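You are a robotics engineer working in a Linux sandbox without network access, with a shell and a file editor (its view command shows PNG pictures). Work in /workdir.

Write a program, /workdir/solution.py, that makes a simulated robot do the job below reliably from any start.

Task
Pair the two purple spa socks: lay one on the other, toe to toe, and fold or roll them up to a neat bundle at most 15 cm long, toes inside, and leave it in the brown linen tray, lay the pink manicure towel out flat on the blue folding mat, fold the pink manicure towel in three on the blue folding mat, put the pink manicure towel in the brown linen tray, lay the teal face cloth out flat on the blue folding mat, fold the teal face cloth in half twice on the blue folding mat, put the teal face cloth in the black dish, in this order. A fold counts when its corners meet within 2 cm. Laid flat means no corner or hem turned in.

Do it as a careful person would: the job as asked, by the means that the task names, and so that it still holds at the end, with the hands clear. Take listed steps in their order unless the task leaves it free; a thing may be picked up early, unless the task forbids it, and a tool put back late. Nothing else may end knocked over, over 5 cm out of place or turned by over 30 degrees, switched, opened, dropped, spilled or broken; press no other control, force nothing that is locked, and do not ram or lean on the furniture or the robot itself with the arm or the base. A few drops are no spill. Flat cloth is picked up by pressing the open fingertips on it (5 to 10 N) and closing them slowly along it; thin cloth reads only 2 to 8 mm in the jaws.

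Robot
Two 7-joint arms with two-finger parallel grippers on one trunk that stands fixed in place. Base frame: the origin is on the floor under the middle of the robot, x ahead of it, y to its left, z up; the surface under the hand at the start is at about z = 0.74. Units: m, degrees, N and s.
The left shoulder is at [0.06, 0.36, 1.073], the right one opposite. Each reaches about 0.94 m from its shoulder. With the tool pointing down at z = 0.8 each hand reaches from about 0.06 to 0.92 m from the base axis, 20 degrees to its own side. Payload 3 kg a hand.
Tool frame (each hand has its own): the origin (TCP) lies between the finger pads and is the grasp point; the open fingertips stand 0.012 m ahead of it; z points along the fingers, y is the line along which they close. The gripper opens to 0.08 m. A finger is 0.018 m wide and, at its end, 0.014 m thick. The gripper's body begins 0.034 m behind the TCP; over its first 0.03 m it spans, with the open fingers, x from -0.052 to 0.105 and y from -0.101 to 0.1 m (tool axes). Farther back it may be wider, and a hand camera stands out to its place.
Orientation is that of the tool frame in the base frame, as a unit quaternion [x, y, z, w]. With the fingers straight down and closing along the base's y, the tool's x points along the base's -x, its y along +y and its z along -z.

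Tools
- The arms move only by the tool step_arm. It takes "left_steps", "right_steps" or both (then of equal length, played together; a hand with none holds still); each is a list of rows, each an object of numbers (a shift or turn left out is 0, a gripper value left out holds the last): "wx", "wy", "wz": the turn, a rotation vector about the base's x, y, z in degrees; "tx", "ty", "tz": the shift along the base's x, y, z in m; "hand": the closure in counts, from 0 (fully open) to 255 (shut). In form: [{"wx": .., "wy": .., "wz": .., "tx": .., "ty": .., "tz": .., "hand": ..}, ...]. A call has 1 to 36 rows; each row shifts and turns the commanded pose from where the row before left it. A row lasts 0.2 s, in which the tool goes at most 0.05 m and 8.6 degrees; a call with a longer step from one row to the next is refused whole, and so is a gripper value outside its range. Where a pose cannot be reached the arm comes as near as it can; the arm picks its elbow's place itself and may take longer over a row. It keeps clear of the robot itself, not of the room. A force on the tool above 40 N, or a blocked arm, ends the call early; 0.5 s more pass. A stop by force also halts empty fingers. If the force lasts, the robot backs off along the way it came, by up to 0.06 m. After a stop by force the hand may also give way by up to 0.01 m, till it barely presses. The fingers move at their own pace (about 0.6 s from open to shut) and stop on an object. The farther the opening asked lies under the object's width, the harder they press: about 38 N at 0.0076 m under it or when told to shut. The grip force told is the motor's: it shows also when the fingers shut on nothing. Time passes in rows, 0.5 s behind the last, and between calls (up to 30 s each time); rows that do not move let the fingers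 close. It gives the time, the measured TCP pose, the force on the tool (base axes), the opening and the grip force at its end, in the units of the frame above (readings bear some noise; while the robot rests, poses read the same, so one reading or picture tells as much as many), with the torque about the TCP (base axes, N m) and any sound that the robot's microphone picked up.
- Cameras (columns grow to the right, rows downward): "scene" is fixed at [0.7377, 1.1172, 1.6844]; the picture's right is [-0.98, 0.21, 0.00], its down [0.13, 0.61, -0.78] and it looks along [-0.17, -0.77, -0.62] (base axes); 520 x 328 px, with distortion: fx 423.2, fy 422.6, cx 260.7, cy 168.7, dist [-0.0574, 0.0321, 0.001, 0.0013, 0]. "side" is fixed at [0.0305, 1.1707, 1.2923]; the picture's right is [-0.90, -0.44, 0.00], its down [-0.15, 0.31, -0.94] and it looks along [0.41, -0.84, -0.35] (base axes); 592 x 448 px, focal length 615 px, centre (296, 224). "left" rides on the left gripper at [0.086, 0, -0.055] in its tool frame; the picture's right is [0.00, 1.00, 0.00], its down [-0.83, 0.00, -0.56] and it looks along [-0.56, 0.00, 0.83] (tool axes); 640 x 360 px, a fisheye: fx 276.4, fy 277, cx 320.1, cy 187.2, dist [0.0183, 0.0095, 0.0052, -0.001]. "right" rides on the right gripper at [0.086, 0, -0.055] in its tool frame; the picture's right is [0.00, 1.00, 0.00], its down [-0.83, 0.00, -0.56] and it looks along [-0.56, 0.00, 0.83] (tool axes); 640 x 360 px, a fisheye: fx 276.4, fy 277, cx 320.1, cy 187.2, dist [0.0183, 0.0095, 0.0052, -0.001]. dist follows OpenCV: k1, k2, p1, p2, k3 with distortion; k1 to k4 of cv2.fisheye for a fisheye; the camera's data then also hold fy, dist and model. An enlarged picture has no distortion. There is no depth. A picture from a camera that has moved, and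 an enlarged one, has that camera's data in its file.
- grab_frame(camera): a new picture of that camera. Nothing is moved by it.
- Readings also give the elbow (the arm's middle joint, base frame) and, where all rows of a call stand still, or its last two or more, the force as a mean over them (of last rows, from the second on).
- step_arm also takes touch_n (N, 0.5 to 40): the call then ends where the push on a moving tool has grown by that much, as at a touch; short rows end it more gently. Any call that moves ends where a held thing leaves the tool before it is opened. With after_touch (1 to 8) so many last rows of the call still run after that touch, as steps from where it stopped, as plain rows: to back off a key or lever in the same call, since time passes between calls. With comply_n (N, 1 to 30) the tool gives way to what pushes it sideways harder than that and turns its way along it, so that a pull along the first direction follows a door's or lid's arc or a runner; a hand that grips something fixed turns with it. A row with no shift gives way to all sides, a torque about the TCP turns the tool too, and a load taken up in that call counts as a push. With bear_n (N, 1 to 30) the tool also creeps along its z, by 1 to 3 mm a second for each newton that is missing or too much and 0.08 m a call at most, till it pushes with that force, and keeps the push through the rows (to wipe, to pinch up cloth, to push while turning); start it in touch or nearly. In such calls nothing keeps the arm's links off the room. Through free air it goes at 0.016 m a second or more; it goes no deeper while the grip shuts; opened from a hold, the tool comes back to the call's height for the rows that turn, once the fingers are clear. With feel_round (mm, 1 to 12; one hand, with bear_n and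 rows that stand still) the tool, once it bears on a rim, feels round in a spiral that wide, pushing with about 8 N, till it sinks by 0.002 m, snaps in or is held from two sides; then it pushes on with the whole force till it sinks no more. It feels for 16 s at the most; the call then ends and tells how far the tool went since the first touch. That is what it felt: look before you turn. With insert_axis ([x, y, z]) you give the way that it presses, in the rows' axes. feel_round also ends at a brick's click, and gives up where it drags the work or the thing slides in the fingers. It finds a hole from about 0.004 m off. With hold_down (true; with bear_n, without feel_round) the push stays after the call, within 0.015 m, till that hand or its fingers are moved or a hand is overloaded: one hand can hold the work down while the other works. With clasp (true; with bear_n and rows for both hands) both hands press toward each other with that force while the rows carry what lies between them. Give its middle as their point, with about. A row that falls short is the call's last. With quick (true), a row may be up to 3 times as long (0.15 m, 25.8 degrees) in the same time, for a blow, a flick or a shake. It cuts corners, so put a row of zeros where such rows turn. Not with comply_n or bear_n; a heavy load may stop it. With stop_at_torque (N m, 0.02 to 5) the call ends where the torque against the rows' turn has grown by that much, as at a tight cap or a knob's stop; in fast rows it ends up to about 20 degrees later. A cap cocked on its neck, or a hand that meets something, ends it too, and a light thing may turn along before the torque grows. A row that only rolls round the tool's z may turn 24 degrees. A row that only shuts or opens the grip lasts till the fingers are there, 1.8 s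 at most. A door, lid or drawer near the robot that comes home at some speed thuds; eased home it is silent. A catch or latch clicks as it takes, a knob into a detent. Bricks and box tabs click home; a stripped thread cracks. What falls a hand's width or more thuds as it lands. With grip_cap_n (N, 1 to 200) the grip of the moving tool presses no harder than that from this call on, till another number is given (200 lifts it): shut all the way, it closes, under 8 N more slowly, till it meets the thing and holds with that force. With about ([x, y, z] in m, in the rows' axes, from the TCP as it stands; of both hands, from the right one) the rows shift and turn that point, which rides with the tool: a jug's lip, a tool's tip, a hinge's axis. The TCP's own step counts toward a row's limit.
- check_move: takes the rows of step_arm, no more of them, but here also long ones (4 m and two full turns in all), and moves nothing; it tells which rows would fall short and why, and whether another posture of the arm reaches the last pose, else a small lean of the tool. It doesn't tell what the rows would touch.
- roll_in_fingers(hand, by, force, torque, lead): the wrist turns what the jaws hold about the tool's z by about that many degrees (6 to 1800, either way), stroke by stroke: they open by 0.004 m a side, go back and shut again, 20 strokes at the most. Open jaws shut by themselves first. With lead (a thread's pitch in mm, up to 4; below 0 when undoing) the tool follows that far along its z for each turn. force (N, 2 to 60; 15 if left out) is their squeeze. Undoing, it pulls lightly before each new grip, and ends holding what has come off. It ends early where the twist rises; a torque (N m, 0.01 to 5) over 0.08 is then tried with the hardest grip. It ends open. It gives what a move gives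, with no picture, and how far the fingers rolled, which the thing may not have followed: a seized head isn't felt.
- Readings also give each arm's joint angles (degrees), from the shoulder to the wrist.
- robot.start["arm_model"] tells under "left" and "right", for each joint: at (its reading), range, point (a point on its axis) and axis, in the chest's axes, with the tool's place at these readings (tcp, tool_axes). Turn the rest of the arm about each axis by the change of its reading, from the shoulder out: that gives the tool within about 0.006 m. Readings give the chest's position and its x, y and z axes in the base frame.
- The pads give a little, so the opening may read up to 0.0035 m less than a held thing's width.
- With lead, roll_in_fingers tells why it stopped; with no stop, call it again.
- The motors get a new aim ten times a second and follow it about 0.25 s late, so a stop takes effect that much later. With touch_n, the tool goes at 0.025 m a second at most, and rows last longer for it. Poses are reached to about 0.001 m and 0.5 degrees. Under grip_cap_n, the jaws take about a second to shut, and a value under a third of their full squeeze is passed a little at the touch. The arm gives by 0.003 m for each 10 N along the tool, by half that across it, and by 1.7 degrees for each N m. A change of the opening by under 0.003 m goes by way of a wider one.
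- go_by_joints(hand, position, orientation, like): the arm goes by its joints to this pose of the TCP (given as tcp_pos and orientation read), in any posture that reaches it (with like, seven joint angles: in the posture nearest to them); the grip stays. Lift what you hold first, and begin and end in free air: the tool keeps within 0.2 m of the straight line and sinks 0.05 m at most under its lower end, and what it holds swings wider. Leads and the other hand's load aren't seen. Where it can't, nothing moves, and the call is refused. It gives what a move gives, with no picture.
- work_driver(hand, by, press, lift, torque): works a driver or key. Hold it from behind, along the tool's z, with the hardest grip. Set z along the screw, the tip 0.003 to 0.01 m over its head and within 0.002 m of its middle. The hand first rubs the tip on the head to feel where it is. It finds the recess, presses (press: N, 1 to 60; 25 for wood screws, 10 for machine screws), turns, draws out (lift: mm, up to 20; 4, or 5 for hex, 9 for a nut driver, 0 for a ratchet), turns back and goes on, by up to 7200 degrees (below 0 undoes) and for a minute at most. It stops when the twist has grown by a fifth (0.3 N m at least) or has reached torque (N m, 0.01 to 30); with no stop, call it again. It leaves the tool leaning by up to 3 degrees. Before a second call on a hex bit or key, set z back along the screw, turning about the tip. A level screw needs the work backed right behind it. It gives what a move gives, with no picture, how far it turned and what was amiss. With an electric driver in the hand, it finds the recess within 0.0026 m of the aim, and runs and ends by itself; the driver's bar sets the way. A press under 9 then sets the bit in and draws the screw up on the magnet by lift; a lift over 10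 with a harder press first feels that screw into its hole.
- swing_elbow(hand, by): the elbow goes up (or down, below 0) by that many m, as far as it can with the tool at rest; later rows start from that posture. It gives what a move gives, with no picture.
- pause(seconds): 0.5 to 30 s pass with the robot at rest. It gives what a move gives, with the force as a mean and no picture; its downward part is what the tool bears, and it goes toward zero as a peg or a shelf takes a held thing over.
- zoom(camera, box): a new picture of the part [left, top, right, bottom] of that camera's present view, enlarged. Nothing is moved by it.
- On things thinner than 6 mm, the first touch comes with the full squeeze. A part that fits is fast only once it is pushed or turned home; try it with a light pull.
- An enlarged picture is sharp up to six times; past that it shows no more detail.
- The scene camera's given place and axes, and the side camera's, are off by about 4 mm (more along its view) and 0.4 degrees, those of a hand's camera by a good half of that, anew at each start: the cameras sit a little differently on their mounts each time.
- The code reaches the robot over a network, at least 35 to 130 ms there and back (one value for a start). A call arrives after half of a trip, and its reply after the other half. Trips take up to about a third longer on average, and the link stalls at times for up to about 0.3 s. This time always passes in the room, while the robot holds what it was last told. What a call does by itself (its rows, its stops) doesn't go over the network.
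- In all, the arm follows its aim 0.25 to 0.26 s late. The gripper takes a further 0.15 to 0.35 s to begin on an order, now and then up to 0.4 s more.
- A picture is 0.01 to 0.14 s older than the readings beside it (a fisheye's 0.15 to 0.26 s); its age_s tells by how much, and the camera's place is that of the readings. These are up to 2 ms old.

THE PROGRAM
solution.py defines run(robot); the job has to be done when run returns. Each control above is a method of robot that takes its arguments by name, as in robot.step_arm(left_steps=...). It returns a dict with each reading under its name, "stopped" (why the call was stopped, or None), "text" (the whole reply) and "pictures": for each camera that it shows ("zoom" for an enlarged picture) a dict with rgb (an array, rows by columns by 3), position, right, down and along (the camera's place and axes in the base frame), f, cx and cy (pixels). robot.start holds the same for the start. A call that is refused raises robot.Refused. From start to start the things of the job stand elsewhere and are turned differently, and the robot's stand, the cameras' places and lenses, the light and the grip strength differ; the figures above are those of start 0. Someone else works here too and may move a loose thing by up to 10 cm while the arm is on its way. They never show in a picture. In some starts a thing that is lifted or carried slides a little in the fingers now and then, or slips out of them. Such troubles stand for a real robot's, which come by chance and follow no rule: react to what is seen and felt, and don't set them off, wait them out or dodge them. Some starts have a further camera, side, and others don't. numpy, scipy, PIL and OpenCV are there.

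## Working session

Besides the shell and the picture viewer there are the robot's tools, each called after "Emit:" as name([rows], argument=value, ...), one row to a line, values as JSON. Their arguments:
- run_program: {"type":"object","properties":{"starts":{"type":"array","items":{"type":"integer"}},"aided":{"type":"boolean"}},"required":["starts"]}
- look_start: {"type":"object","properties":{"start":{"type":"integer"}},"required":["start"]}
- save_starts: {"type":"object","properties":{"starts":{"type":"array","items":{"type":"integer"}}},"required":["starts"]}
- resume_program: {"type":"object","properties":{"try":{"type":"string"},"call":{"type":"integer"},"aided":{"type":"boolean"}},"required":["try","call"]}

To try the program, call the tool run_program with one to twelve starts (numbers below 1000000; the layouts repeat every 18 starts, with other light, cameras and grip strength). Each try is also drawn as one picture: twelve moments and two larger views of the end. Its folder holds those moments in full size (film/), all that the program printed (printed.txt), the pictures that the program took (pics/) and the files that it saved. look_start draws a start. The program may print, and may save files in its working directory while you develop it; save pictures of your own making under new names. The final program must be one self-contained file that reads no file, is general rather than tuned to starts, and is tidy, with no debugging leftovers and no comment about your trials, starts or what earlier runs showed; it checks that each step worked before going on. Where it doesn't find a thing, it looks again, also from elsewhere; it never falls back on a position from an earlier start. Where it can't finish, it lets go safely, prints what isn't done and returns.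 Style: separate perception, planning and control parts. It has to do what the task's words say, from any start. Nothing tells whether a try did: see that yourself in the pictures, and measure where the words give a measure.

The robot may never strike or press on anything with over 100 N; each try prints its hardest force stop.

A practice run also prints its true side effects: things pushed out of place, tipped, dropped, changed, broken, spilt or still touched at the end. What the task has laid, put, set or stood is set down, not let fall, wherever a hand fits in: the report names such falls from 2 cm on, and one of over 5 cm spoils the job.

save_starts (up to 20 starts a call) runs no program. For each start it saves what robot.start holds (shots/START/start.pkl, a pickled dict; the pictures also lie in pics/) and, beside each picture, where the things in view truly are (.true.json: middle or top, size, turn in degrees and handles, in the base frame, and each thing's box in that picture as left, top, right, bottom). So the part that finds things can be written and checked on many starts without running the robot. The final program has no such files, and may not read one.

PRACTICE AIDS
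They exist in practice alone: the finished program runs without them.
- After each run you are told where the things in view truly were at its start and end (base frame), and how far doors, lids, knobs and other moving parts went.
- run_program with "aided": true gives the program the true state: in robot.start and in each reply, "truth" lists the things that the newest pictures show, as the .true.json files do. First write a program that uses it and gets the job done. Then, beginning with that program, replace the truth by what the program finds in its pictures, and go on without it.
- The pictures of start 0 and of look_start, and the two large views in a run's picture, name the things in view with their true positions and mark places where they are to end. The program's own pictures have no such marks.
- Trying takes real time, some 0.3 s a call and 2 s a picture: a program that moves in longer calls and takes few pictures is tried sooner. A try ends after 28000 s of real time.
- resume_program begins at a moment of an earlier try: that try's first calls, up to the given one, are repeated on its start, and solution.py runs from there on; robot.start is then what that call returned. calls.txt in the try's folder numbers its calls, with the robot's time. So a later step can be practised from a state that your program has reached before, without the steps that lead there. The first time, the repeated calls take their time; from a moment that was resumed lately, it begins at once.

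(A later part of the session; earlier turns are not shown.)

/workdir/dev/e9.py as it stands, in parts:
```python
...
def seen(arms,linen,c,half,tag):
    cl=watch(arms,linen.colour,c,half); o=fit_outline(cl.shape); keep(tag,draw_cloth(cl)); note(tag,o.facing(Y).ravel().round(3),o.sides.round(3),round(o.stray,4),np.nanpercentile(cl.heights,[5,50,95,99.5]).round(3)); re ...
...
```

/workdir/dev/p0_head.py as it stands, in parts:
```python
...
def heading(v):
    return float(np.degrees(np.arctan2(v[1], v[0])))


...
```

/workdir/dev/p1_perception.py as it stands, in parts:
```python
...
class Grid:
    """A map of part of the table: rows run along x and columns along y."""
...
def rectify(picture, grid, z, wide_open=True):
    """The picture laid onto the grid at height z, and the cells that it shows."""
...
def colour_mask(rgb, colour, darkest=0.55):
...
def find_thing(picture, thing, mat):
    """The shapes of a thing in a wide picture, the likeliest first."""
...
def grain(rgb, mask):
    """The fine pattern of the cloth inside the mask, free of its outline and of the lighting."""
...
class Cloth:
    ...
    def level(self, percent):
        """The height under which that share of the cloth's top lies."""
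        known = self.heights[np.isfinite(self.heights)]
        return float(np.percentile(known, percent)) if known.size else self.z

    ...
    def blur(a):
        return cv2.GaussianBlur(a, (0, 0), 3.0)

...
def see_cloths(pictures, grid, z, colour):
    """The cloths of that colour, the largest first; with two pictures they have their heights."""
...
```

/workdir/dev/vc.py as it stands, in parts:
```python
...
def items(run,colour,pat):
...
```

View /workdir/v/a.png

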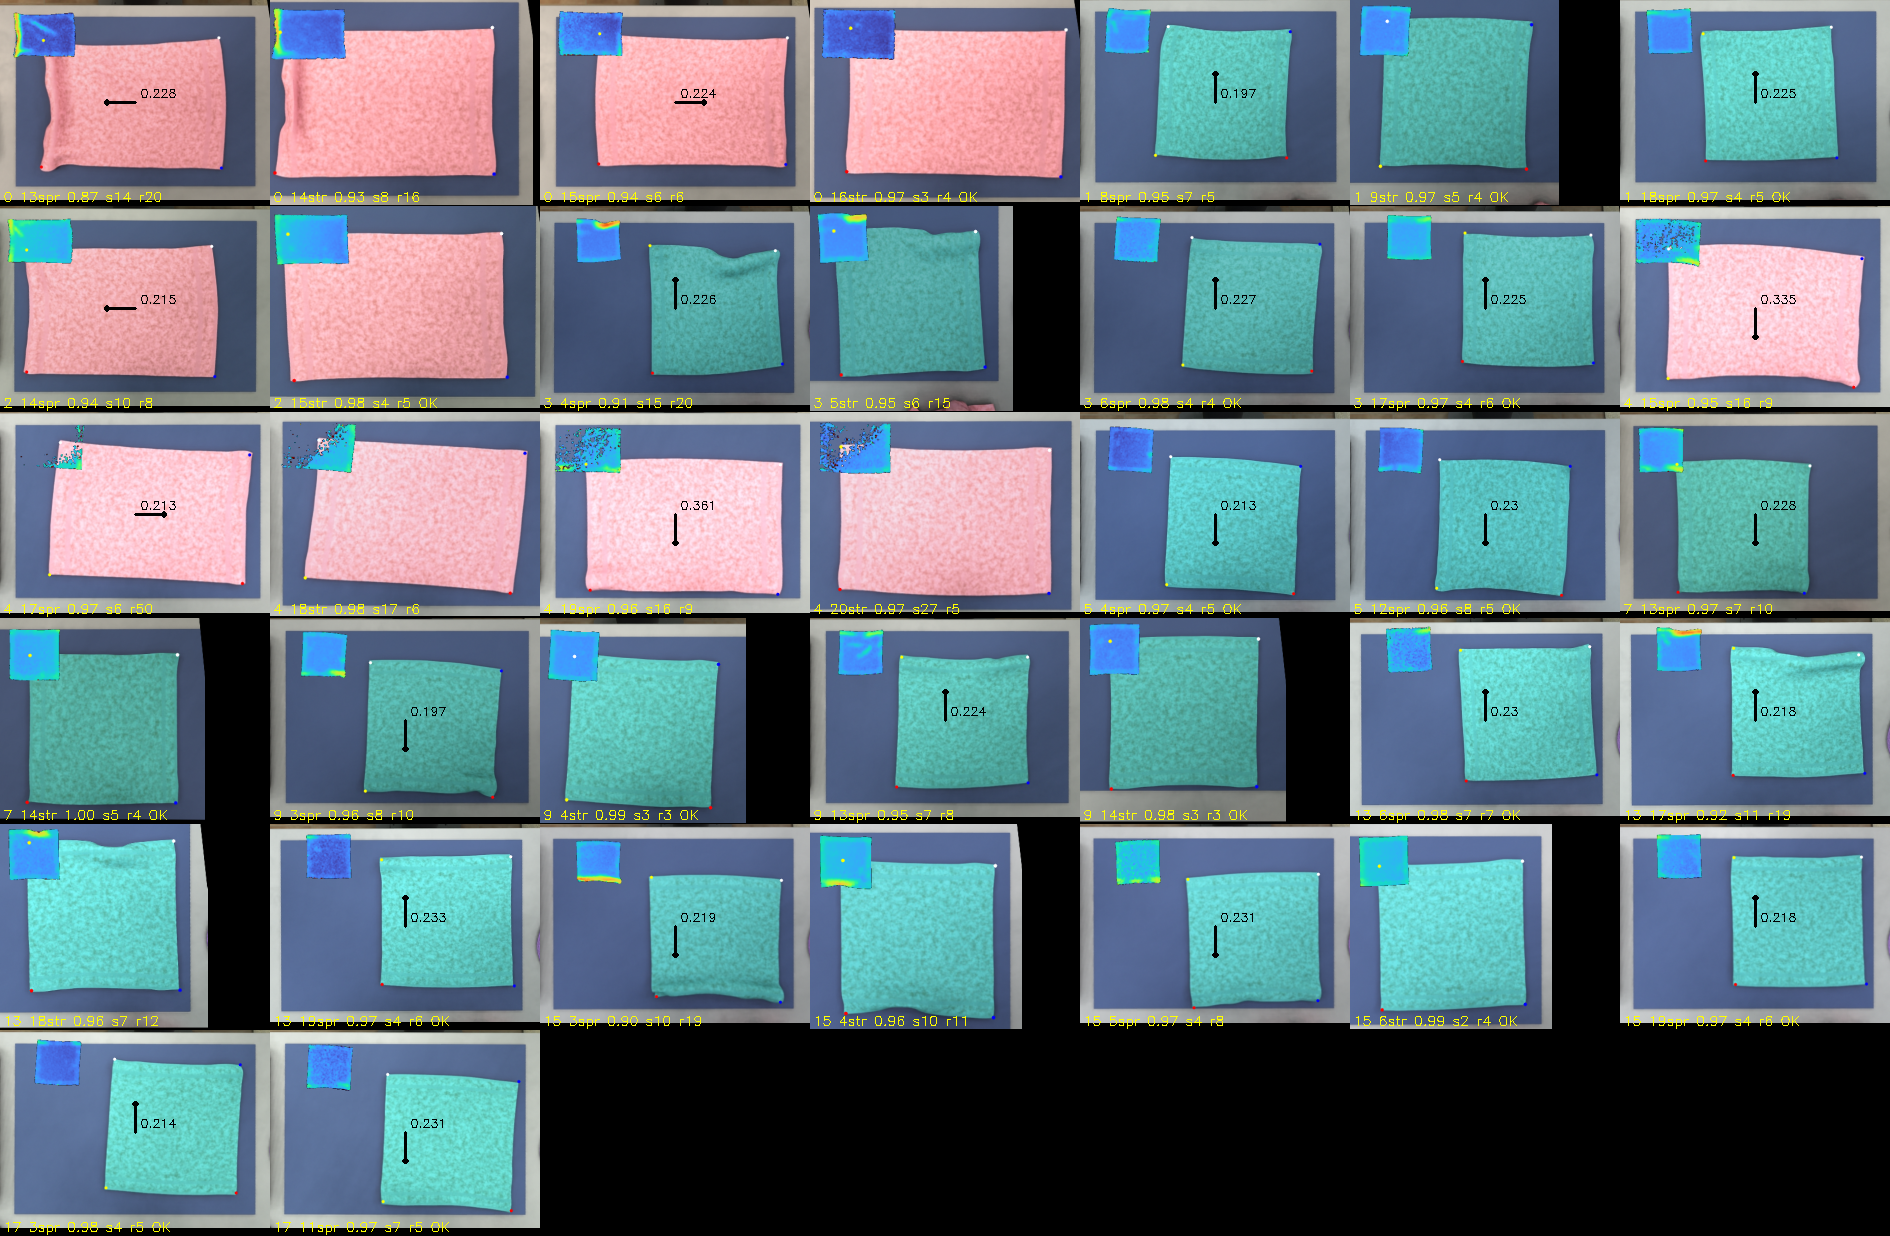

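```bash
cd /workdir/dev && python3 vc.py '014_start0,014_start2' pink 'fold|stowed' 0.16 620 3; cp ../v/a.png ../v/b.png; python3 vc.py '014_start0,014_start2,014_start4,014_start12' purple 'half|bundle|moved' 0.125 380 5; sed -n '/^4[6-9]\./,/^7[0-9]\./p' ../runs/014_start4/trace.txt | cut -c1-130 | head -14; grep -n "^5[0-9]\.\|^6[0-9]\." ../runs/014_start4/trace.txt | cut -c1-250
```

```text
(1240, 1860, 3)
(1140, 1900, 3)
20:51.2 l [0.33, 0.34, 0.76, 63.44, -0.19, 0.12] lean 0.00 [4, 14, 1, 174, 1, -7, 67] r [0.42, -0.46, 1.08, 30.02, -0.25, -0.05] lean 0.04 [-1, -32, -13, 148, -8, 64, -39]
21:52.5 l [0.33, 0.34, 0.76, 63.44, -0.19, 0.12] lean 0.00 [4, 14, 1, 173, 2, -8, 67] r [0.42, -0.46, 1.08, 30.02, -0.25, -0.05] lean 0.04 [-1, -32, -13, 148, -8, 64, -39]
22:54.0 l [0.31, 0.35, 0.76, 63.76, 0.1, -0.06] lean 0.01 [-16, 17, 30, 174, 45, -12, 33] r [0.42, -0.46, 1.08, 30.02, -0.25, -0.05] lean 0.04 [-1, -32, -13, 148, -8, 64, -39]
23:56.9 l [0.31, 0.35, 0.8, 63.51, -4.43, 15.17] lean 0.03 [-10, 26, 19, 140, 163, -33, -94] r [0.42, -0.46, 1.08, 30.02, -0.25, -0.05] lean 0.04 [-1, -32, -13, 148, -8, 64, -39]
24:57.9 l [0.31, 0.35, 0.8, 63.51, -4.43, 15.17] lean 0.03 [-10, 26, 19, 140, 163, -33, -94] r [0.42, -0.46, 1.08, 30.02, -0.25, -0.05] lean 0.04 [-1, -32, -13, 148, -8, 64, -39]
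25:59.2 l [0.31, 0.35, 0.8, 63.51, -4.43, 15.17] lean 0.03 [-11, 26, 19, 140, 163, -33, -94] r [0.42, -0.46, 1.08, 30.02, -0.25, -0.05] lean 0.04 [-1, -32, -13, 148, -8, 64, -39]
26:60.2 l [0.31, 0.35, 0.8, 63.51, -4.43, 15.17] lean 0.03 [-11, 26, 19, 140, 163, -33, -94] r [0.42, -0.46, 1.08, 30.02, -0.25, -0.05] lean 0.04 [-1, -32, -13, 148, -8, 64, -39]
27:61.2 l [0.31, 0.35, 0.81, 63.51, -4.43, 15.17] lean 0.02 [-11, 25, 19, 140, 164, -33, -94] r [0.42, -0.46, 1.08, 30.02, -0.25, -0.05] lean 0.04 [-1, -32, -13, 148, -8, 64, -39]
28:62.2 l [0.31, 0.35, 0.8, 63.51, -4.43, 15.17] lean 0.03 [-11, 26, 19, 140, 163, -33, -94] r [0.42, -0.46, 1.08, 30.02, -0.25, -0.05] lean 0.04 [-1, -32, -13, 148, -8, 64, -39]
29:69.6 l [0.53, 0.46, 1.15, 0.34, -21.9, -0.05] lean 0.00 [26, 0, -36, 104, -4, 97, -10] r [0.42, -0.46, 1.08, 30.02, 0.47, -0.01] lean 0.04 [-1, -32, -13, 148, -8, 63, -39]
```

View /workdir/v/b.png

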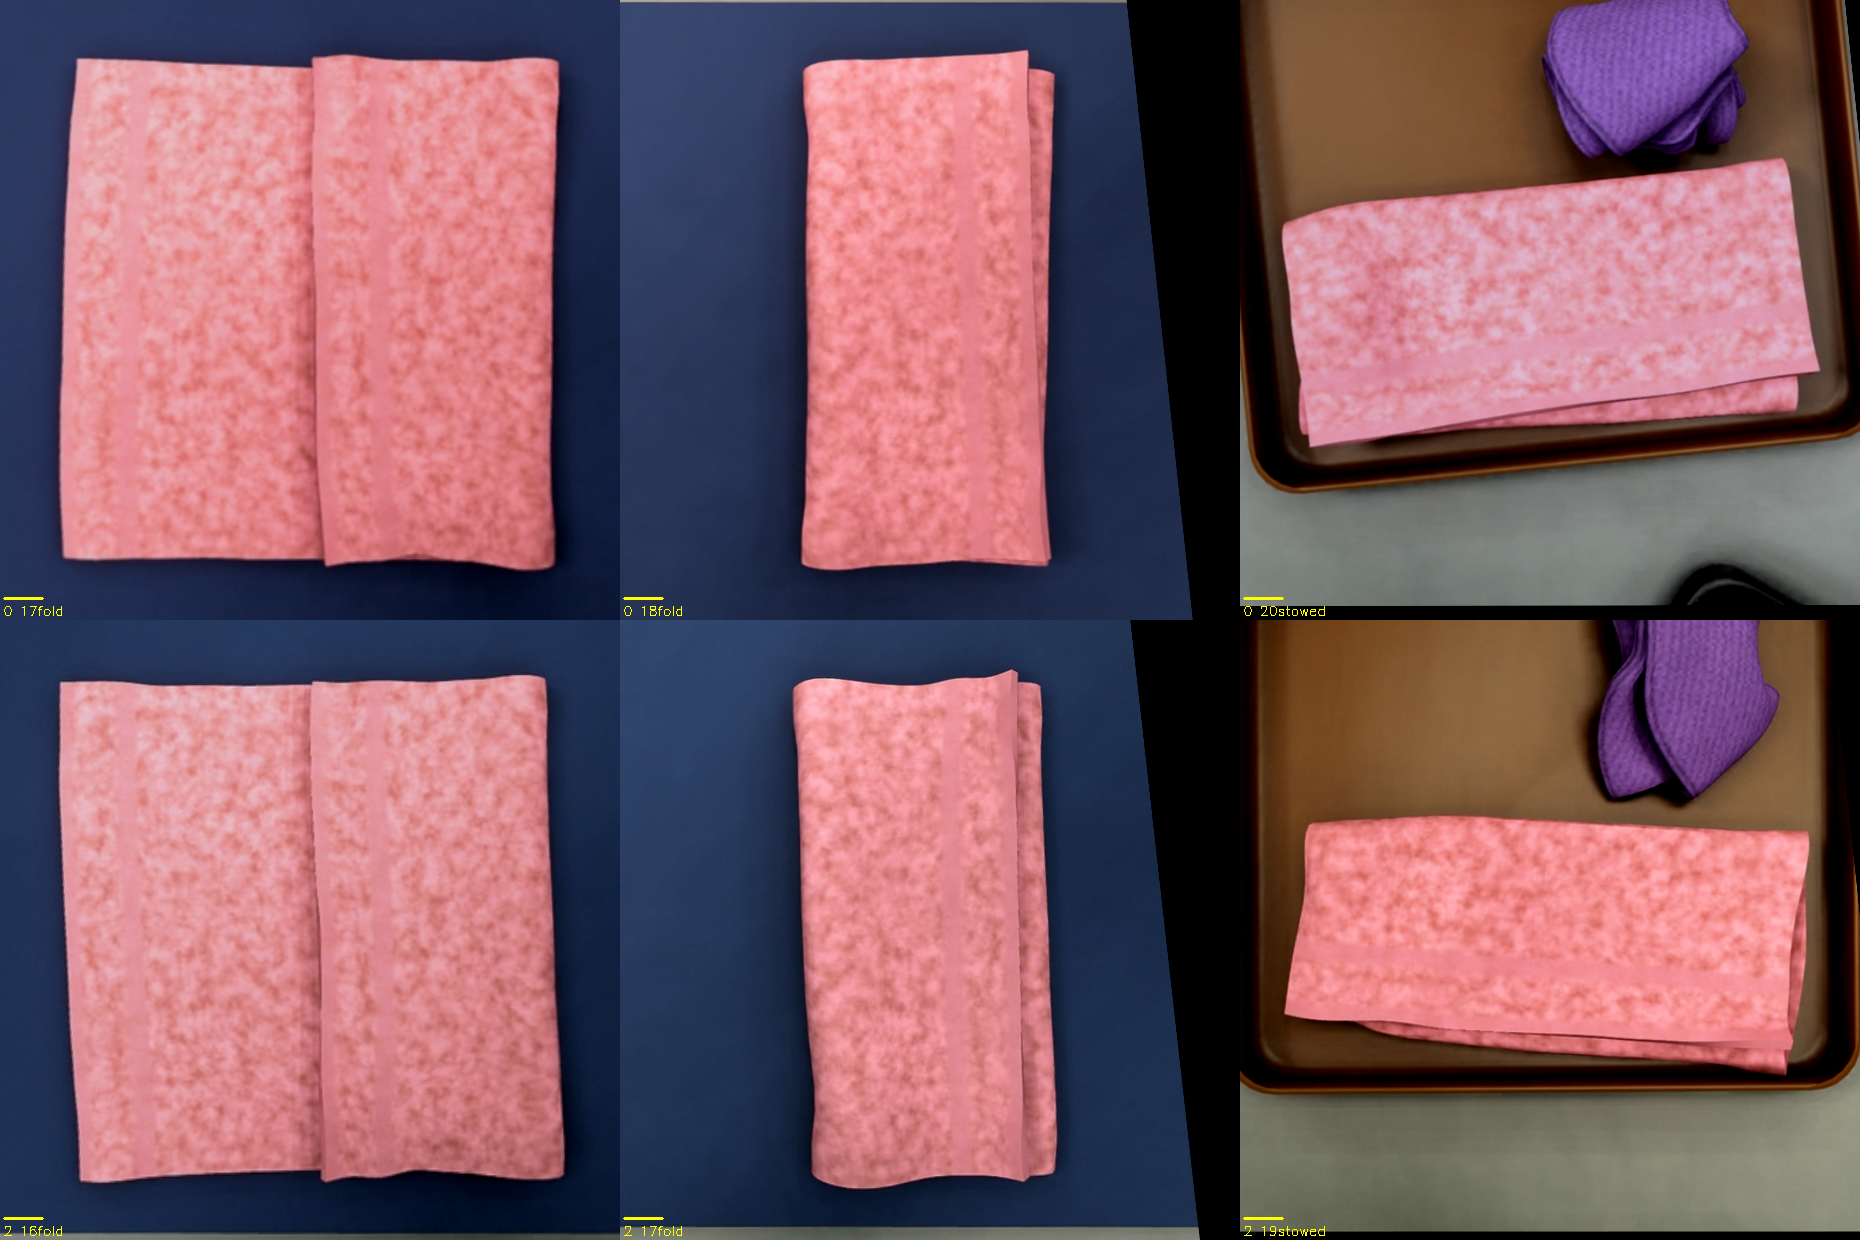

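View /workdir/v/a.png

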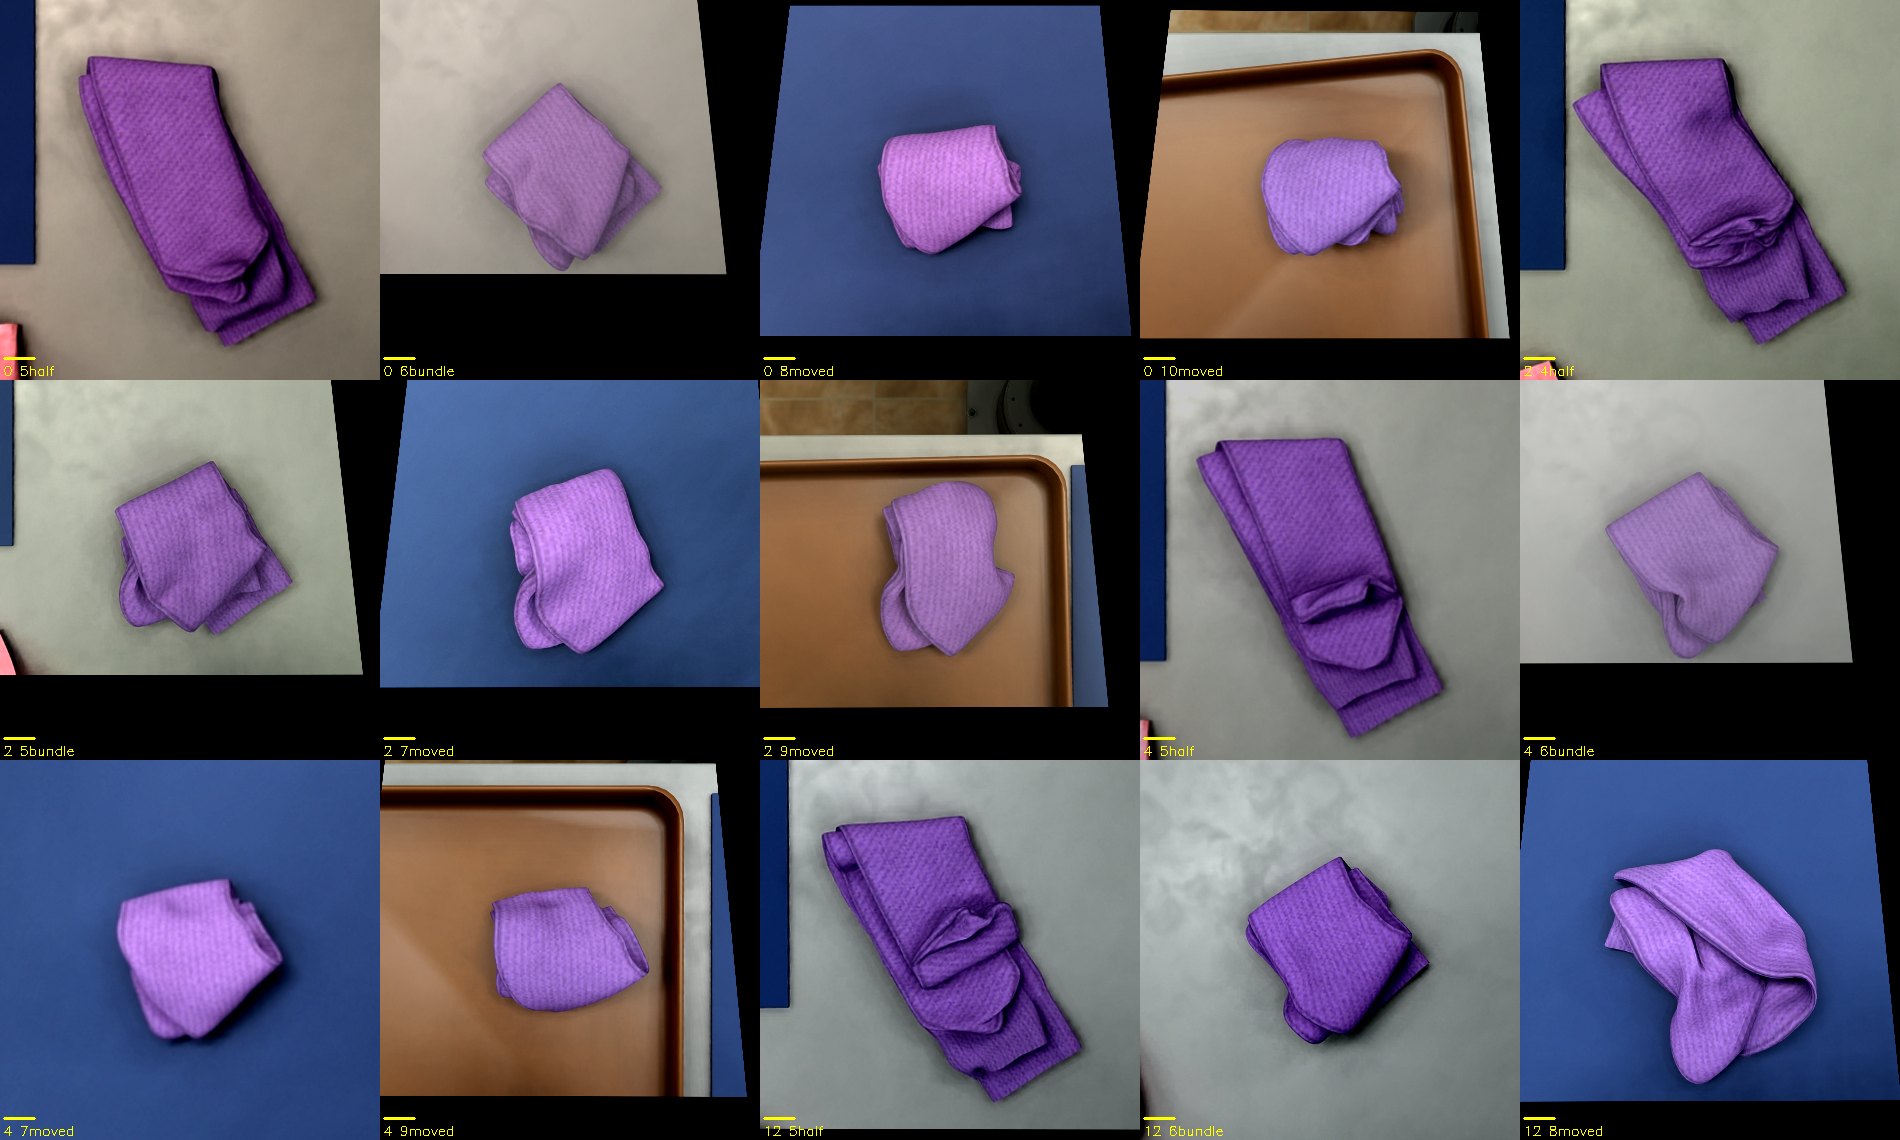

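```bash
cd /workdir/dev && python3 - <<'E'
import sys,pickle,glob,numpy as np,cv2
sys.path.insert(0,'/workdir'); import solution as S
np.set_printoptions(precision=3,suppress=True)
for s in (2,0):
  mat=None
  for f in sorted(glob.glob('/workdir/runs/014_start%d/d*wide.pkl'%s)):
    p=pickle.load(open(f,'rb')); mat=mat or S.find_thing(p,S.MAT,None)[0]
    t=S.find_thing(p,S.TRAY,mat); print(s,f[-14:],p['position'],[(x.centre,round(S.heading(x.axis))) for x in t[:1]])
E
grep -n "^4[01][0-9]\.\|^42" ../runs/014_start2/trace.txt | sed 's/ l \[.* r / r /' | cut -c1-150; grep -h "displacement" ../runs/014*/log.txt | grep -v brown | cut -c1-80 | sort -k6 | tail -30
```

```text
2 /d001_wide.pkl [ 0.451 -0.201  1.22 ] [(array([ 0.459, -0.392]), 91)]
2 /d002_wide.pkl [0.475 0.015 1.218] [(array([ 0.455, -0.387]), 91)]
2 /d008_wide.pkl [ 0.46  -0.393  1.218] [(array([ 0.458, -0.394]), 91)]
2 /d010_wide.pkl [ 0.456 -0.394  1.219] [(array([ 0.458, -0.394]), 91)]
2 /d013_wide.pkl [ 0.455 -0.397  1.218] [(array([ 0.458, -0.394]), 91)]
2 /d024_wide.pkl [ 0.458 -0.395  1.218] [(array([ 0.456, -0.412]), 90)]
2 /d027_wide.pkl [ 0.458 -0.412  1.218] [(array([ 0.456, -0.412]), 90)]
0 /d001_wide.pkl [ 0.449 -0.199  1.218] [(array([ 0.468, -0.493]), 96)]
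0 /d008_wide.pkl [ 0.466 -0.491  1.219] [(array([ 0.468, -0.494]), 96)]
0 /d010_wide.pkl [ 0.469 -0.492  1.219] [(array([ 0.468, -0.494]), 96)]
0 /d013_wide.pkl [ 0.467 -0.494  1.217] [(array([ 0.468, -0.494]), 96)]
0 /d014_wide.pkl [ 0.448 -0.197  1.22 ] [(array([ 0.468, -0.492]), 96)]
0 /d015_wide.pkl [ 0.631 -0.2    1.221] []
0 /d025_wide.pkl [ 0.468 -0.494  1.218] [(array([ 0.468, -0.494]), 96)]
0 /d028_wide.pkl [ 0.468 -0.492  1.219] [(array([ 0.468, -0.495]), 96)]
171:401.7 r [0.6, 0.01, 0.77, 92.19, 0.06, 3.08] lean 0.10 [5, 52, 33, 97, -35, 45, -38]
172:403.3 r [0.6, 0.01, 0.76, 92.27, -0.02, 3.32] lean 0.10 [5, 52, 32, 97, -35, 45, -38]
173:405.3 r [0.57, 0.01, 0.76, 92.43, -0.1, 2.76] lean 0.11 [5, 49, 32, 103, -36, 41, -35]
174:409.5 r [0.54, -0.25, 0.83, 20.15, 0.04, 0.23] lean 0.04 [-12, 18, 22, 139, -16, 25, 4]
175:412.9 r [0.52, -0.49, 0.79, -0.23, -0.11, -0.0] lean 0.03 [-31, 22, 12, 140, -14, 19, -5]
176:414.5 r [0.52, -0.51, 0.79, -0.46, -0.11, -0.0] lean 0.03 [-32, 22, 12, 140, -14, 19, -7]
177:415.5 r [0.52, -0.51, 0.79, -0.46, -0.11, -0.0] lean 0.03 [-33, 22, 12, 139, -14, 19, -8]
178:416.5 r [0.52, -0.51, 0.84, -0.46, -0.11, -0.0] lean 0.03 [-35, 14, 16, 141, -9, 26, -11]
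179:418.7 r [0.58, -0.51, 1.03, -0.15, -22.15, -0.15] lean 0.02 [-30, 14, 17, 104, -9, 84, -10]
180:420.5 r [0.58, -0.41, 1.03, 0.19, -21.79, 0.39] lean 0.02 [-25, 12, 21, 108, -5, 83, -2]
181:425.0 r [0.52, -0.41, 1.14, 0.07, -22.01, -0.22] lean 0.01 [-26, -4, 20, 110, -1, 95, -6]
182:427.0 r [0.42, -0.46, 1.08, 30.02, -0.08, 0.14] lean 0.02 [-25, -32, 9, 148, 5, 63, -50]
[219|612s] displacement teal [0.018 0.   ] gain 43.3
[58|171s] displacement teal [-0.015  0.012] gain 13.8
[182|1167s] displacement pink [0.009 0.012] gain 16.1
[491|1402s] displacement teal [-0.015 -0.003] gain 21.2
[289|828s] displacement teal [0.003 0.015] gain 28.5
[98|247s] displacement teal [0.012 0.009] gain 35.7
[118|359s] displacement teal [-0.012  0.012] gain 8.3
```

```bash
cd /workdir/dev && python3 - <<'E'
import sys,pickle,glob,numpy as np,cv2
sys.path.insert(0,'/workdir'); import solution as S
np.set_printoptions(precision=3,suppress=True)
for f in sorted(glob.glob('/workdir/runs/014_start2/d*pink.pkl')):
    p,m,h,z=pickle.load(open(f,'rb')); g=S.Grid((0.45,-0.24),np.array([0.1,0.06]),0.001); rgb,seen=S.rectify(p[0],g,0.77); k=S.colour_mask(rgb,'brown')&seen
    c=np.where(k.mean(0)>0.5)[0]; print(f[-13:],seen.mean().round(2),g.origin[1]+c.max()*0.001 if len(c) else None)
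E
grep -v "TRUE\|elbow\| now " ../runs/014_start2/log.txt | sed -n '/lay the pink/,/put the pink/p' | cut -c1-120; awk '$1>185 && $1<262' ../runs/014_start2/trace.txt | sed 's/lean [0-9.]* \[[^]]*\]//g'
```

```text
d014_pink.pkl 0.0 None
d015_pink.pkl 0.0 None
d016_pink.pkl 0.0 None
d017_pink.pkl 0.78 -0.241
d018_pink.pkl 0.81 -0.241
d019_pink.pkl 0.8 -0.241
d020_pink.pkl 0.81 -0.24
d021_pink.pkl 0.44 None
d022_pink.pkl 0.59 -0.239
d023_pink.pkl 0.53 None
d026_pink.pkl 0.34 -0.26
[164|1133s] STEP lay the pink manicure towel out flat
[169|1143s] cut off
[173|1152s] cut off
[177|1161s] pic 10 pink_look
[177|1161s] flat? 0.263 [0.232 0.102 0.137 0.241] stray 0.0323 ridge 0.0228 base 0.7747 [23, 27, 35, 36, 0, 8, 3, 14]
[177|1161s] no option [0.791  0.2742] [0.7823 0.1632]
[182|1167s] displacement pink [0.009 0.012] gain 16.1
[189|1187s] pinch {'left': (0.7695, 0.0143, 15.7, 5.7)}
[207|1283s] pic 11 pink_unfurled
[207|1283s] flat? 0.374 [0.391 0.227 0.177 0.118] stray 0.0311 ridge 0.0202 base 0.7677 [27, 12, 0, 9, 4, 1]
[218|1334s] pinch {'left': (0.7589, 0.0054, 21.1, 5.5), 'right': (0.7663, 0.0079, 18.6, 8.4)}
[225|1385s] laying 0.365 -90 [1. 0.]
[240|1462s] pic 12 pink_spread
[240|1462s] flat? 0.487 [0.216 0.449 0.216 0.449] stray 1.0000 ridge 0.0300 base 0.7506 [0, 90, 9, 0]
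[255|1522s] pinch {'left': (0.763, 0.0065, 23.3, 6.7), 'right': (0.7596, 0.0075, 6.6, 8.1)}
[260|1554s] laying 0.299 -94 [-1. -0.]
[274|1618s] pic 13 pink_spread
[274|1618s] flat? 0.720 [0.33  0.164 0.362 0.267] stray 0.0234 ridge 0.0274 base 0.7497 [93, 26, 72, 26, 25]
[287|1660s] pinch {'left': (0.7605, 0.0071, 6.1, 7.1), 'right': (0.7602, 0.0045, 30.9, 8.4)}
[292|1688s] laying 0.215 -25 [ 0. -1.]
[310|1750s] pic 14 pink_spread
[310|1750s] flat? 0.942 [0.374 0.255 0.369 0.244] stray 0.0095 ridge 0.0075 base 0.7501 [27, 95, 94, 43]
[331|1779s] pic 15 pink_stroked
[331|1779s] flat? 0.983 [0.38  0.252 0.384 0.256] stray 0.0042 ridge 0.0054 base 0.7482 [87, 88, 98, 90]
[331|1779s] off place [-0.0013  0.0083] 0.030444516108398073
[331|1779s] STEP fold the pink manicure towel
[343|1806s] pinch {'left': (0.7603, 0.0073, 4.8, 9.8), 'right': (0.7603, 0.0067, 7.5, 8.2)}
[357|1837s] pic 16 pink_fold
[357|1837s] fold [ 0.0072 -0.0004  0.0001  0.0007] stray 0.0037 top 0.7543 0.7607
[369|1870s] pinch {'left': (0.7606, 0.0088, 3.6, 5.1), 'right': (0.7607, 0.0056, 22.5, 6.9)}
[382|1897s] lag {'left': array([0.002, 0.023, 0.002]), 'right': array([-0.   ,  0.002,  0.   ])} {'left': (array([  0.55
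[390|1908s] pic 17 pink_fold
[390|1908s] fold [0.0148 0.0032 0.0067 0.0038] stray 0.0035 top 0.7634 0.7749
[390|1908s] STEP put the pink manicure towel in the brown linen tray
185.1 l [0.78, 0.25, 0.78, -140.12, -0.02, 0.62]  r [0.42, -0.46, 1.08, 30.38, -0.08, 0.14] 
186.7 l [0.78, 0.25, 0.77, -140.12, -0.02, 0.62]  r [0.42, -0.46, 1.08, 30.38, -0.08, 0.14] 
188.7 l [0.8, 0.23, 0.77, -140.01, -0.21, 0.44]  r [0.42, -0.46, 1.08, 30.38, -0.08, 0.14] 
194.4 l [0.49, 0.29, 1.18, 18.76, 0.08, -0.24]  r [0.42, -0.46, 1.08, 30.49, -0.08, 0.14] 
198.2 l [0.49, -0.16, 0.78, 19.45, -0.04, 0.47]  r [0.42, -0.46, 1.08, 30.38, -0.08, 0.14] 
199.8 l [0.49, -0.2, 0.78, 19.23, -0.06, 0.36]  r [0.42, -0.46, 1.08, 30.38, -0.08, 0.14] 
200.8 l [0.49, -0.21, 0.78, 19.23, -0.09, 0.13]  r [0.42, -0.46, 1.08, 30.38, -0.08, 0.14] 
201.8 l [0.49, -0.21, 0.83, 19.23, -0.09, 0.13]  r [0.42, -0.46, 1.08, 30.38, -0.08, 0.14] 
205.0 l [0.54, 0.12, 1.09, 0.17, -21.56, 0.27]  r [0.42, -0.46, 1.08, 29.91, -0.11, 0.03] 
206.8 l [0.54, 0.02, 1.08, 0.17, -22.15, -0.32]  r [0.42, -0.46, 1.08, 29.91, -0.11, 0.03] 
210.6 l [0.46, 0.07, 0.83, -75.46, 5.52, 0.36]  r [0.53, -0.19, 0.86, 104.88, 5.5, 0.18] 
211.7 l [0.46, 0.07, 0.77, -74.85, 5.53, -0.24]  r [0.53, -0.19, 0.8, 104.83, 5.6, -0.32] 
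213.5 l [0.46, 0.07, 0.76, -74.69, 5.53, -0.25]  r [0.53, -0.19, 0.78, 104.82, 5.62, -0.16] 
215.0 l [0.46, 0.07, 0.76, -74.83, 5.4, -0.64]  r [0.53, -0.19, 0.77, 104.89, 5.55, -0.07] 
216.6 l [0.46, 0.07, 0.76, -74.83, 5.4, -0.64]  r [0.53, -0.19, 0.76, 104.88, 5.64, -0.0] 
218.4 l [0.44, 0.06, 0.76, -74.53, 5.46, -0.17]  r [0.51, -0.19, 0.76, 105.32, 5.74, -0.53] 
220.0 l [0.52, 0.11, 0.94, -90.16, -0.24, -0.08]  r [0.52, -0.15, 0.94, 89.51, -0.08, 0.24] 
224.6 l [0.52, 0.16, 0.94, -90.0, -0.16, 0.0]  r [0.52, -0.2, 0.94, 89.68, 0.08, 0.24] 
226.4 l [0.32, 0.18, 0.99, -90.0, -0.08, -0.08]  r [0.32, -0.18, 0.99, 89.68, -0.41, 0.08] 
229.4 l [0.58, 0.18, 0.78, -90.46, 0.34, 17.98]  r [0.58, -0.18, 0.78, 90.24, -0.04, -17.9] 
231.0 l [0.63, 0.18, 0.78, -90.09, 0.07, 17.82]  r [0.63, -0.18, 0.78, 90.48, -0.08, -18.07] 
232.0 l [0.63, 0.18, 0.79, -89.95, 0.17, 17.9]  r [0.63, -0.18, 0.79, 90.48, -0.08, -18.07] 
232.9 l [0.64, 0.18, 0.84, -90.11, 0.15, 17.9]  r [0.64, -0.18, 0.84, 90.39, -0.14, -18.14] 
237.1 l [0.54, 0.12, 1.08, -0.36, -22.26, -0.07]  r [0.42, -0.46, 1.08, 30.13, 0.28, 0.16] 
239.0 l [0.54, 0.02, 1.08, -0.07, -21.79, 0.22]  r [0.42, -0.46, 1.08, 30.13, -0.03, -0.11] 
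245.3 l [0.59, 0.16, 0.85, -123.53, 12.42, -0.42]  r [0.44, -0.07, 0.83, 56.28, 12.32, -0.08] 
246.4 l [0.59, 0.16, 0.79, -123.47, 12.02, 0.05]  r [0.44, -0.07, 0.77, 56.18, 12.33, -0.07] 
248.2 l [0.59, 0.16, 0.77, -123.48, 11.92, 0.11]  r [0.44, -0.07, 0.76, 56.22, 12.27, -0.44] 
249.8 l [0.59, 0.16, 0.76, -123.51, 11.93, 0.37]  r [0.44, -0.07, 0.76, 56.07, 12.36, -0.47] 
251.3 l [0.59, 0.16, 0.76, -123.54, 12.19, 0.62]  r [0.44, -0.07, 0.76, 56.23, 12.37, -0.49] 
253.9 l [0.61, 0.14, 0.76, -123.25, 12.18, 0.33]  r [0.46, -0.08, 0.76, 56.45, 12.27, -0.2] 
254.8 l [0.61, 0.14, 0.76, -123.25, 12.18, 0.33]  r [0.46, -0.08, 0.76, 56.45, 12.27, -0.2] 
256.7 l [0.53, 0.14, 0.94, -93.81, 1.22, -0.2]  r [0.52, -0.12, 0.94, 86.11, 1.21, 0.28] 
259.8 l [0.54, 0.16, 0.94, -93.56, 1.14, -0.29]  r [0.52, -0.14, 0.94, 86.35, 1.29, 0.37] 
261.5 l [0.65, 0.15, 0.99, -90.32, 0.4, 0.08]  r [0.65, -0.14, 0.99, 89.84, 0.0, -0.32] 
```

```bash
cd /workdir/dev; awk '$1>355 && $1<397' ../runs/014_start2/trace.txt | sed 's/, /,/g'; grep -n "lag\|elbow\|now" ../runs/014_start2/log.txt | tail -8 | cut -c1-300; ls ../runs/014_start2/film; tail -42 ../runs/014_start2/calls.txt | head -30 | tr '\n' ';'
```

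```text
355.2 l [0.55,0.11,1.04,0.2,-21.9,-0.2] lean 0.02 [10,14,15,103,6,83,24] r [0.42,-0.46,1.08,30.13,-0.03,-0.11] lean 0.05 [-31,-32,14,148,8,64,-53]
357.0 l [0.55,0.01,1.04,0.24,-22.01,0.05] lean 0.03 [17,24,18,90,5,86,34] r [0.42,-0.46,1.08,30.13,-0.03,-0.11] lean 0.04 [-30,-33,14,148,8,64,-53]
362.6 l [0.38,-0.16,0.82,2.62,21.88,3.35] lean 0.04 [54,32,8,114,-46,36,102] r [0.6,-0.15,0.82,182.36,21.87,-2.56] lean 0.05 [1,38,20,102,-4,62,-161]
363.7 l [0.38,-0.16,0.77,2.93,22.35,2.93] lean 0.04 [56,39,4,112,-51,31,108] r [0.6,-0.15,0.77,182.61,21.97,-3.19] lean 0.05 [1,44,19,101,-5,57,-161]
365.5 l [0.38,-0.16,0.76,2.85,22.34,2.71] lean 0.04 [56,40,4,112,-52,30,108] r [0.6,-0.15,0.76,182.45,21.84,-3.04] lean 0.05 [1,45,19,102,-6,56,-160]
367.8 l [0.38,-0.14,0.76,2.61,22.21,2.76] lean 0.04 [56,38,3,116,-54,28,110] r [0.6,-0.13,0.76,182.26,21.75,-3.24] lean 0.05 [3,46,20,100,-6,56,-159]
368.8 l [0.38,-0.14,0.76,2.61,22.21,2.76] lean 0.04 [56,38,3,116,-54,28,110] r [0.6,-0.13,0.76,182.26,21.75,-3.24] lean 0.05 [3,46,20,100,-6,56,-159]
371.2 l [0.38,0.02,0.78,2.6,21.91,0.43] lean 0.04 [78,27,-33,142,-65,3,117] r [0.6,0.03,0.77,182.82,22.26,-0.09] lean 0.05 [17,57,21,76,-8,68,-146]
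372.4 l [0.37,0.04,0.78,2.58,22.15,-0.04] lean 0.05 [84,28,-41,144,-66,-1,118] r [0.6,0.04,0.78,182.84,22.26,-0.21] lean 0.05 [19,58,22,74,-7,70,-145]
374.1 l [0.37,0.09,0.85,2.7,22.15,-0.06] lean 0.04 [106,12,-68,156,-57,4,99] r [0.6,0.09,0.84,182.84,22.26,-0.21] lean 0.04 [23,59,23,62,-6,80,-142]
379.9 l [0.55,0.05,1.04,0.0,-22.26,0.0] lean 0.15 [152,-44,-105,94,-26,90,53] r [0.42,-0.46,1.08,29.55,0.01,0.47] lean 0.03 [-27,-32,10,148,6,64,-51]
381.4 l [0.55,-0.03,1.04,0.05,-21.9,0.24] lean 0.17 [164,-65,-93,81,-45,101,66] r [0.42,-0.46,1.08,30.13,-0.14,-0.08] lean 0.04 [-27,-32,10,148,6,64,-50]
382.4 l [0.55,-0.03,1.04,-0.07,-21.9,0.22] lean 0.17 [164,-65,-93,81,-45,101,66] r [0.42,-0.46,1.08,30.13,-0.14,-0.08] lean 0.04 [-27,-32,10,148,6,64,-50]
385.4 l [0.41,0.46,1.08,-30.02,0.14,-0.08] lean 0.32 [68,-83,-57,142,-58,103,6] r [0.42,-0.46,1.08,30.27,-0.14,-0.08] lean 0.04 [-27,-32,10,148,6,64,-50]
390.0 l [0.55,-0.06,1.04,0.1,-22.01,-0.1] lean 0.04 [54,32,-24,79,24,92,28] r [0.42,-0.46,1.08,30.13,0.38,-0.34] lean 0.03 [-27,-32,10,148,6,63,-51]
394.9 l [0.43,0.46,1.08,-29.91,-0.06,0.22] lean 0.17 [35,-43,-45,146,-31,71,-19] r [0.52,-0.39,1.14,-0.24,-22.01,-0.05] lean 0.01 [-30,-4,25,110,0,95,-5]
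23:[104|486s]   now 0.044 [21.1, 30.6, -25.0, 91.9, 11.2, 82.2, -6.8]
40:[160|1127s] elbow left 0.118 [20.7, -37.4, -32.5, 147.2, -20.7, 67.1, -27.3]
41:[161|1128s]   now 0.049 [1.5, -32.6, -15.6, 147.8, -9.2, 64.1, -37.2]
60:[239|1460s] elbow right 0.111 [19.7, -37.0, -31.6, 147.5, -20.3, 66.6, -28.2]
61:[240|1462s]   now 0.038 [-3.1, -32.0, -11.3, 148.2, -6.8, 63.5, -39.8]
85:[382|1897s] lag {'left': array([0.002, 0.023, 0.002]), 'right': array([-0.   ,  0.002,  0.   ])} {'left': (array([  0.55,  -0.05,   1.04,   0.  , -22.  ,   0.  ]), 0.644), 'right': (array([ 0.42, -0.46,  1.08, 30.  ,  0.  ,  0.  ]), 0.357)}
94:[420|2007s] elbow left 0.174 [34.8, -43.9, -43.9, 146.0, -30.1, 71.8, -19.4]
95:[422|2008s]   now 0.077 [9.8, -33.8, -23.0, 147.3, -13.5, 65.4, -33.7]
00_0s.png
01_24s.png
02_48s.png
03_68s.png
04_93s.png
05_123s.png
06_148s.png
07_187s.png
08_237s.png
09_280s.png
10_355s.png
11_427s.png
221 362.6 s step_arm;222 362.7 s grab_frame;223 363.7 s step_arm;224 365.5 s step_arm;225 367.8 s step_arm;226 368.8 s step_arm;227 371.2 s step_arm;228 372.4 s step_arm;229 374.1 s step_arm;230 379.9 s step_arm;231 380.0 s zoom;232 381.4 s step_arm;233 382.4 s step_arm;234 382.5 s check_move;235 385.4 s step_arm;236 390.0 s step_arm;237 390.1 s zoom;238 394.9 s step_arm;239 395.0 s grab_frame;240 398.7 s step_arm;241 398.7 s grab_frame;242 399.9 s step_arm;243 401.7 s step_arm;244 403.3 s step_arm;245 405.3 s step_arm;246 409.5 s step_arm;247 409.6 s grab_frame;248 409.7 s zoom;249 412.9 s step_arm;250 414.5 s step_arm;
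```

```bash
cd /workdir/dev && cat > t10.py <<'E'
import sys,glob,pickle,re,numpy as np,cv2
sys.path.insert(0,'/workdir'); import solution as S
from vc import items,crisp
np.set_printoptions(precision=3,suppress=True,linewidth=200)
def load(f,colour):
    p,m,h,z=pickle.load(open(f,'rb')); return S.see_cloths(p,S.Grid(m,np.array(h),0.001),z,colour)[0],p
for run,colour in (('014_start17','teal'),('014_start0','pink')):
    it=items('/workdir/runs/'+run,colour,'.'); k=[i for i,x in enumerate(it) if 'fold' in x[1]][0]
    (c0,p0),(c1,p1),(c2,p2)=(load(it[i][0],colour) for i in (k-1,k,k+1))
    def pat(c,p):
        g=S.Grid(c.shape.centre,0.2,0.001); rgb,seen=S.rectify(p[0],g,c.level(50)); m=S.colour_mask(rgb,colour)&seen; return S.grain(rgb,m),g
    a,ga=pat(c0,p0)
    for c,p in ((c1,p1),(c2,p2)):
        b,gb=pat(c,p); t=b[180:220,180:220]
        for name,tt in (('same',t),('flipx',t[::-1]),('flipy',t[:,::-1]),('rot',t[::-1,::-1])):
            r=cv2.matchTemplate(a,np.ascontiguousarray(tt),cv2.TM_CCOEFF_NORMED); r[cv2.blur(np.float32(a==0),(40,40))[20:-19,20:-19]>0.2]=0; print(run,name,r.max().round(2),np.unravel_index(r.argmax(),r.shape),end=' | ')
        print()
E
python3 t10.py | sed 's/np.int64//g'
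```

```text
014_start17 same 0.3 ((231), (202)) | 014_start17 flipx 0.31 ((209), (117)) | 014_start17 flipy 0.45 ((180), (248)) | 014_start17 rot 0.32 ((86), (283)) | 
014_start17 same 0.32 ((89), (136)) | 014_start17 flipx 0.58 ((262), (108)) | 014_start17 flipy 0.33 ((153), (241)) | 014_start17 rot 0.34 ((177), (281)) | 
014_start0 same 0.48 ((179), (120)) | 014_start0 flipx 0.32 ((234), (62)) | 014_start0 flipy 0.32 ((71), (298)) | 014_start0 rot 0.35 ((168), (263)) | 
014_start0 same 0.34 ((107), (307)) | 014_start0 flipx 0.36 ((212), (107)) | 014_start0 flipy 0.92 ((180), (48)) | 014_start0 rot 0.32 ((288), (271)) | 
```

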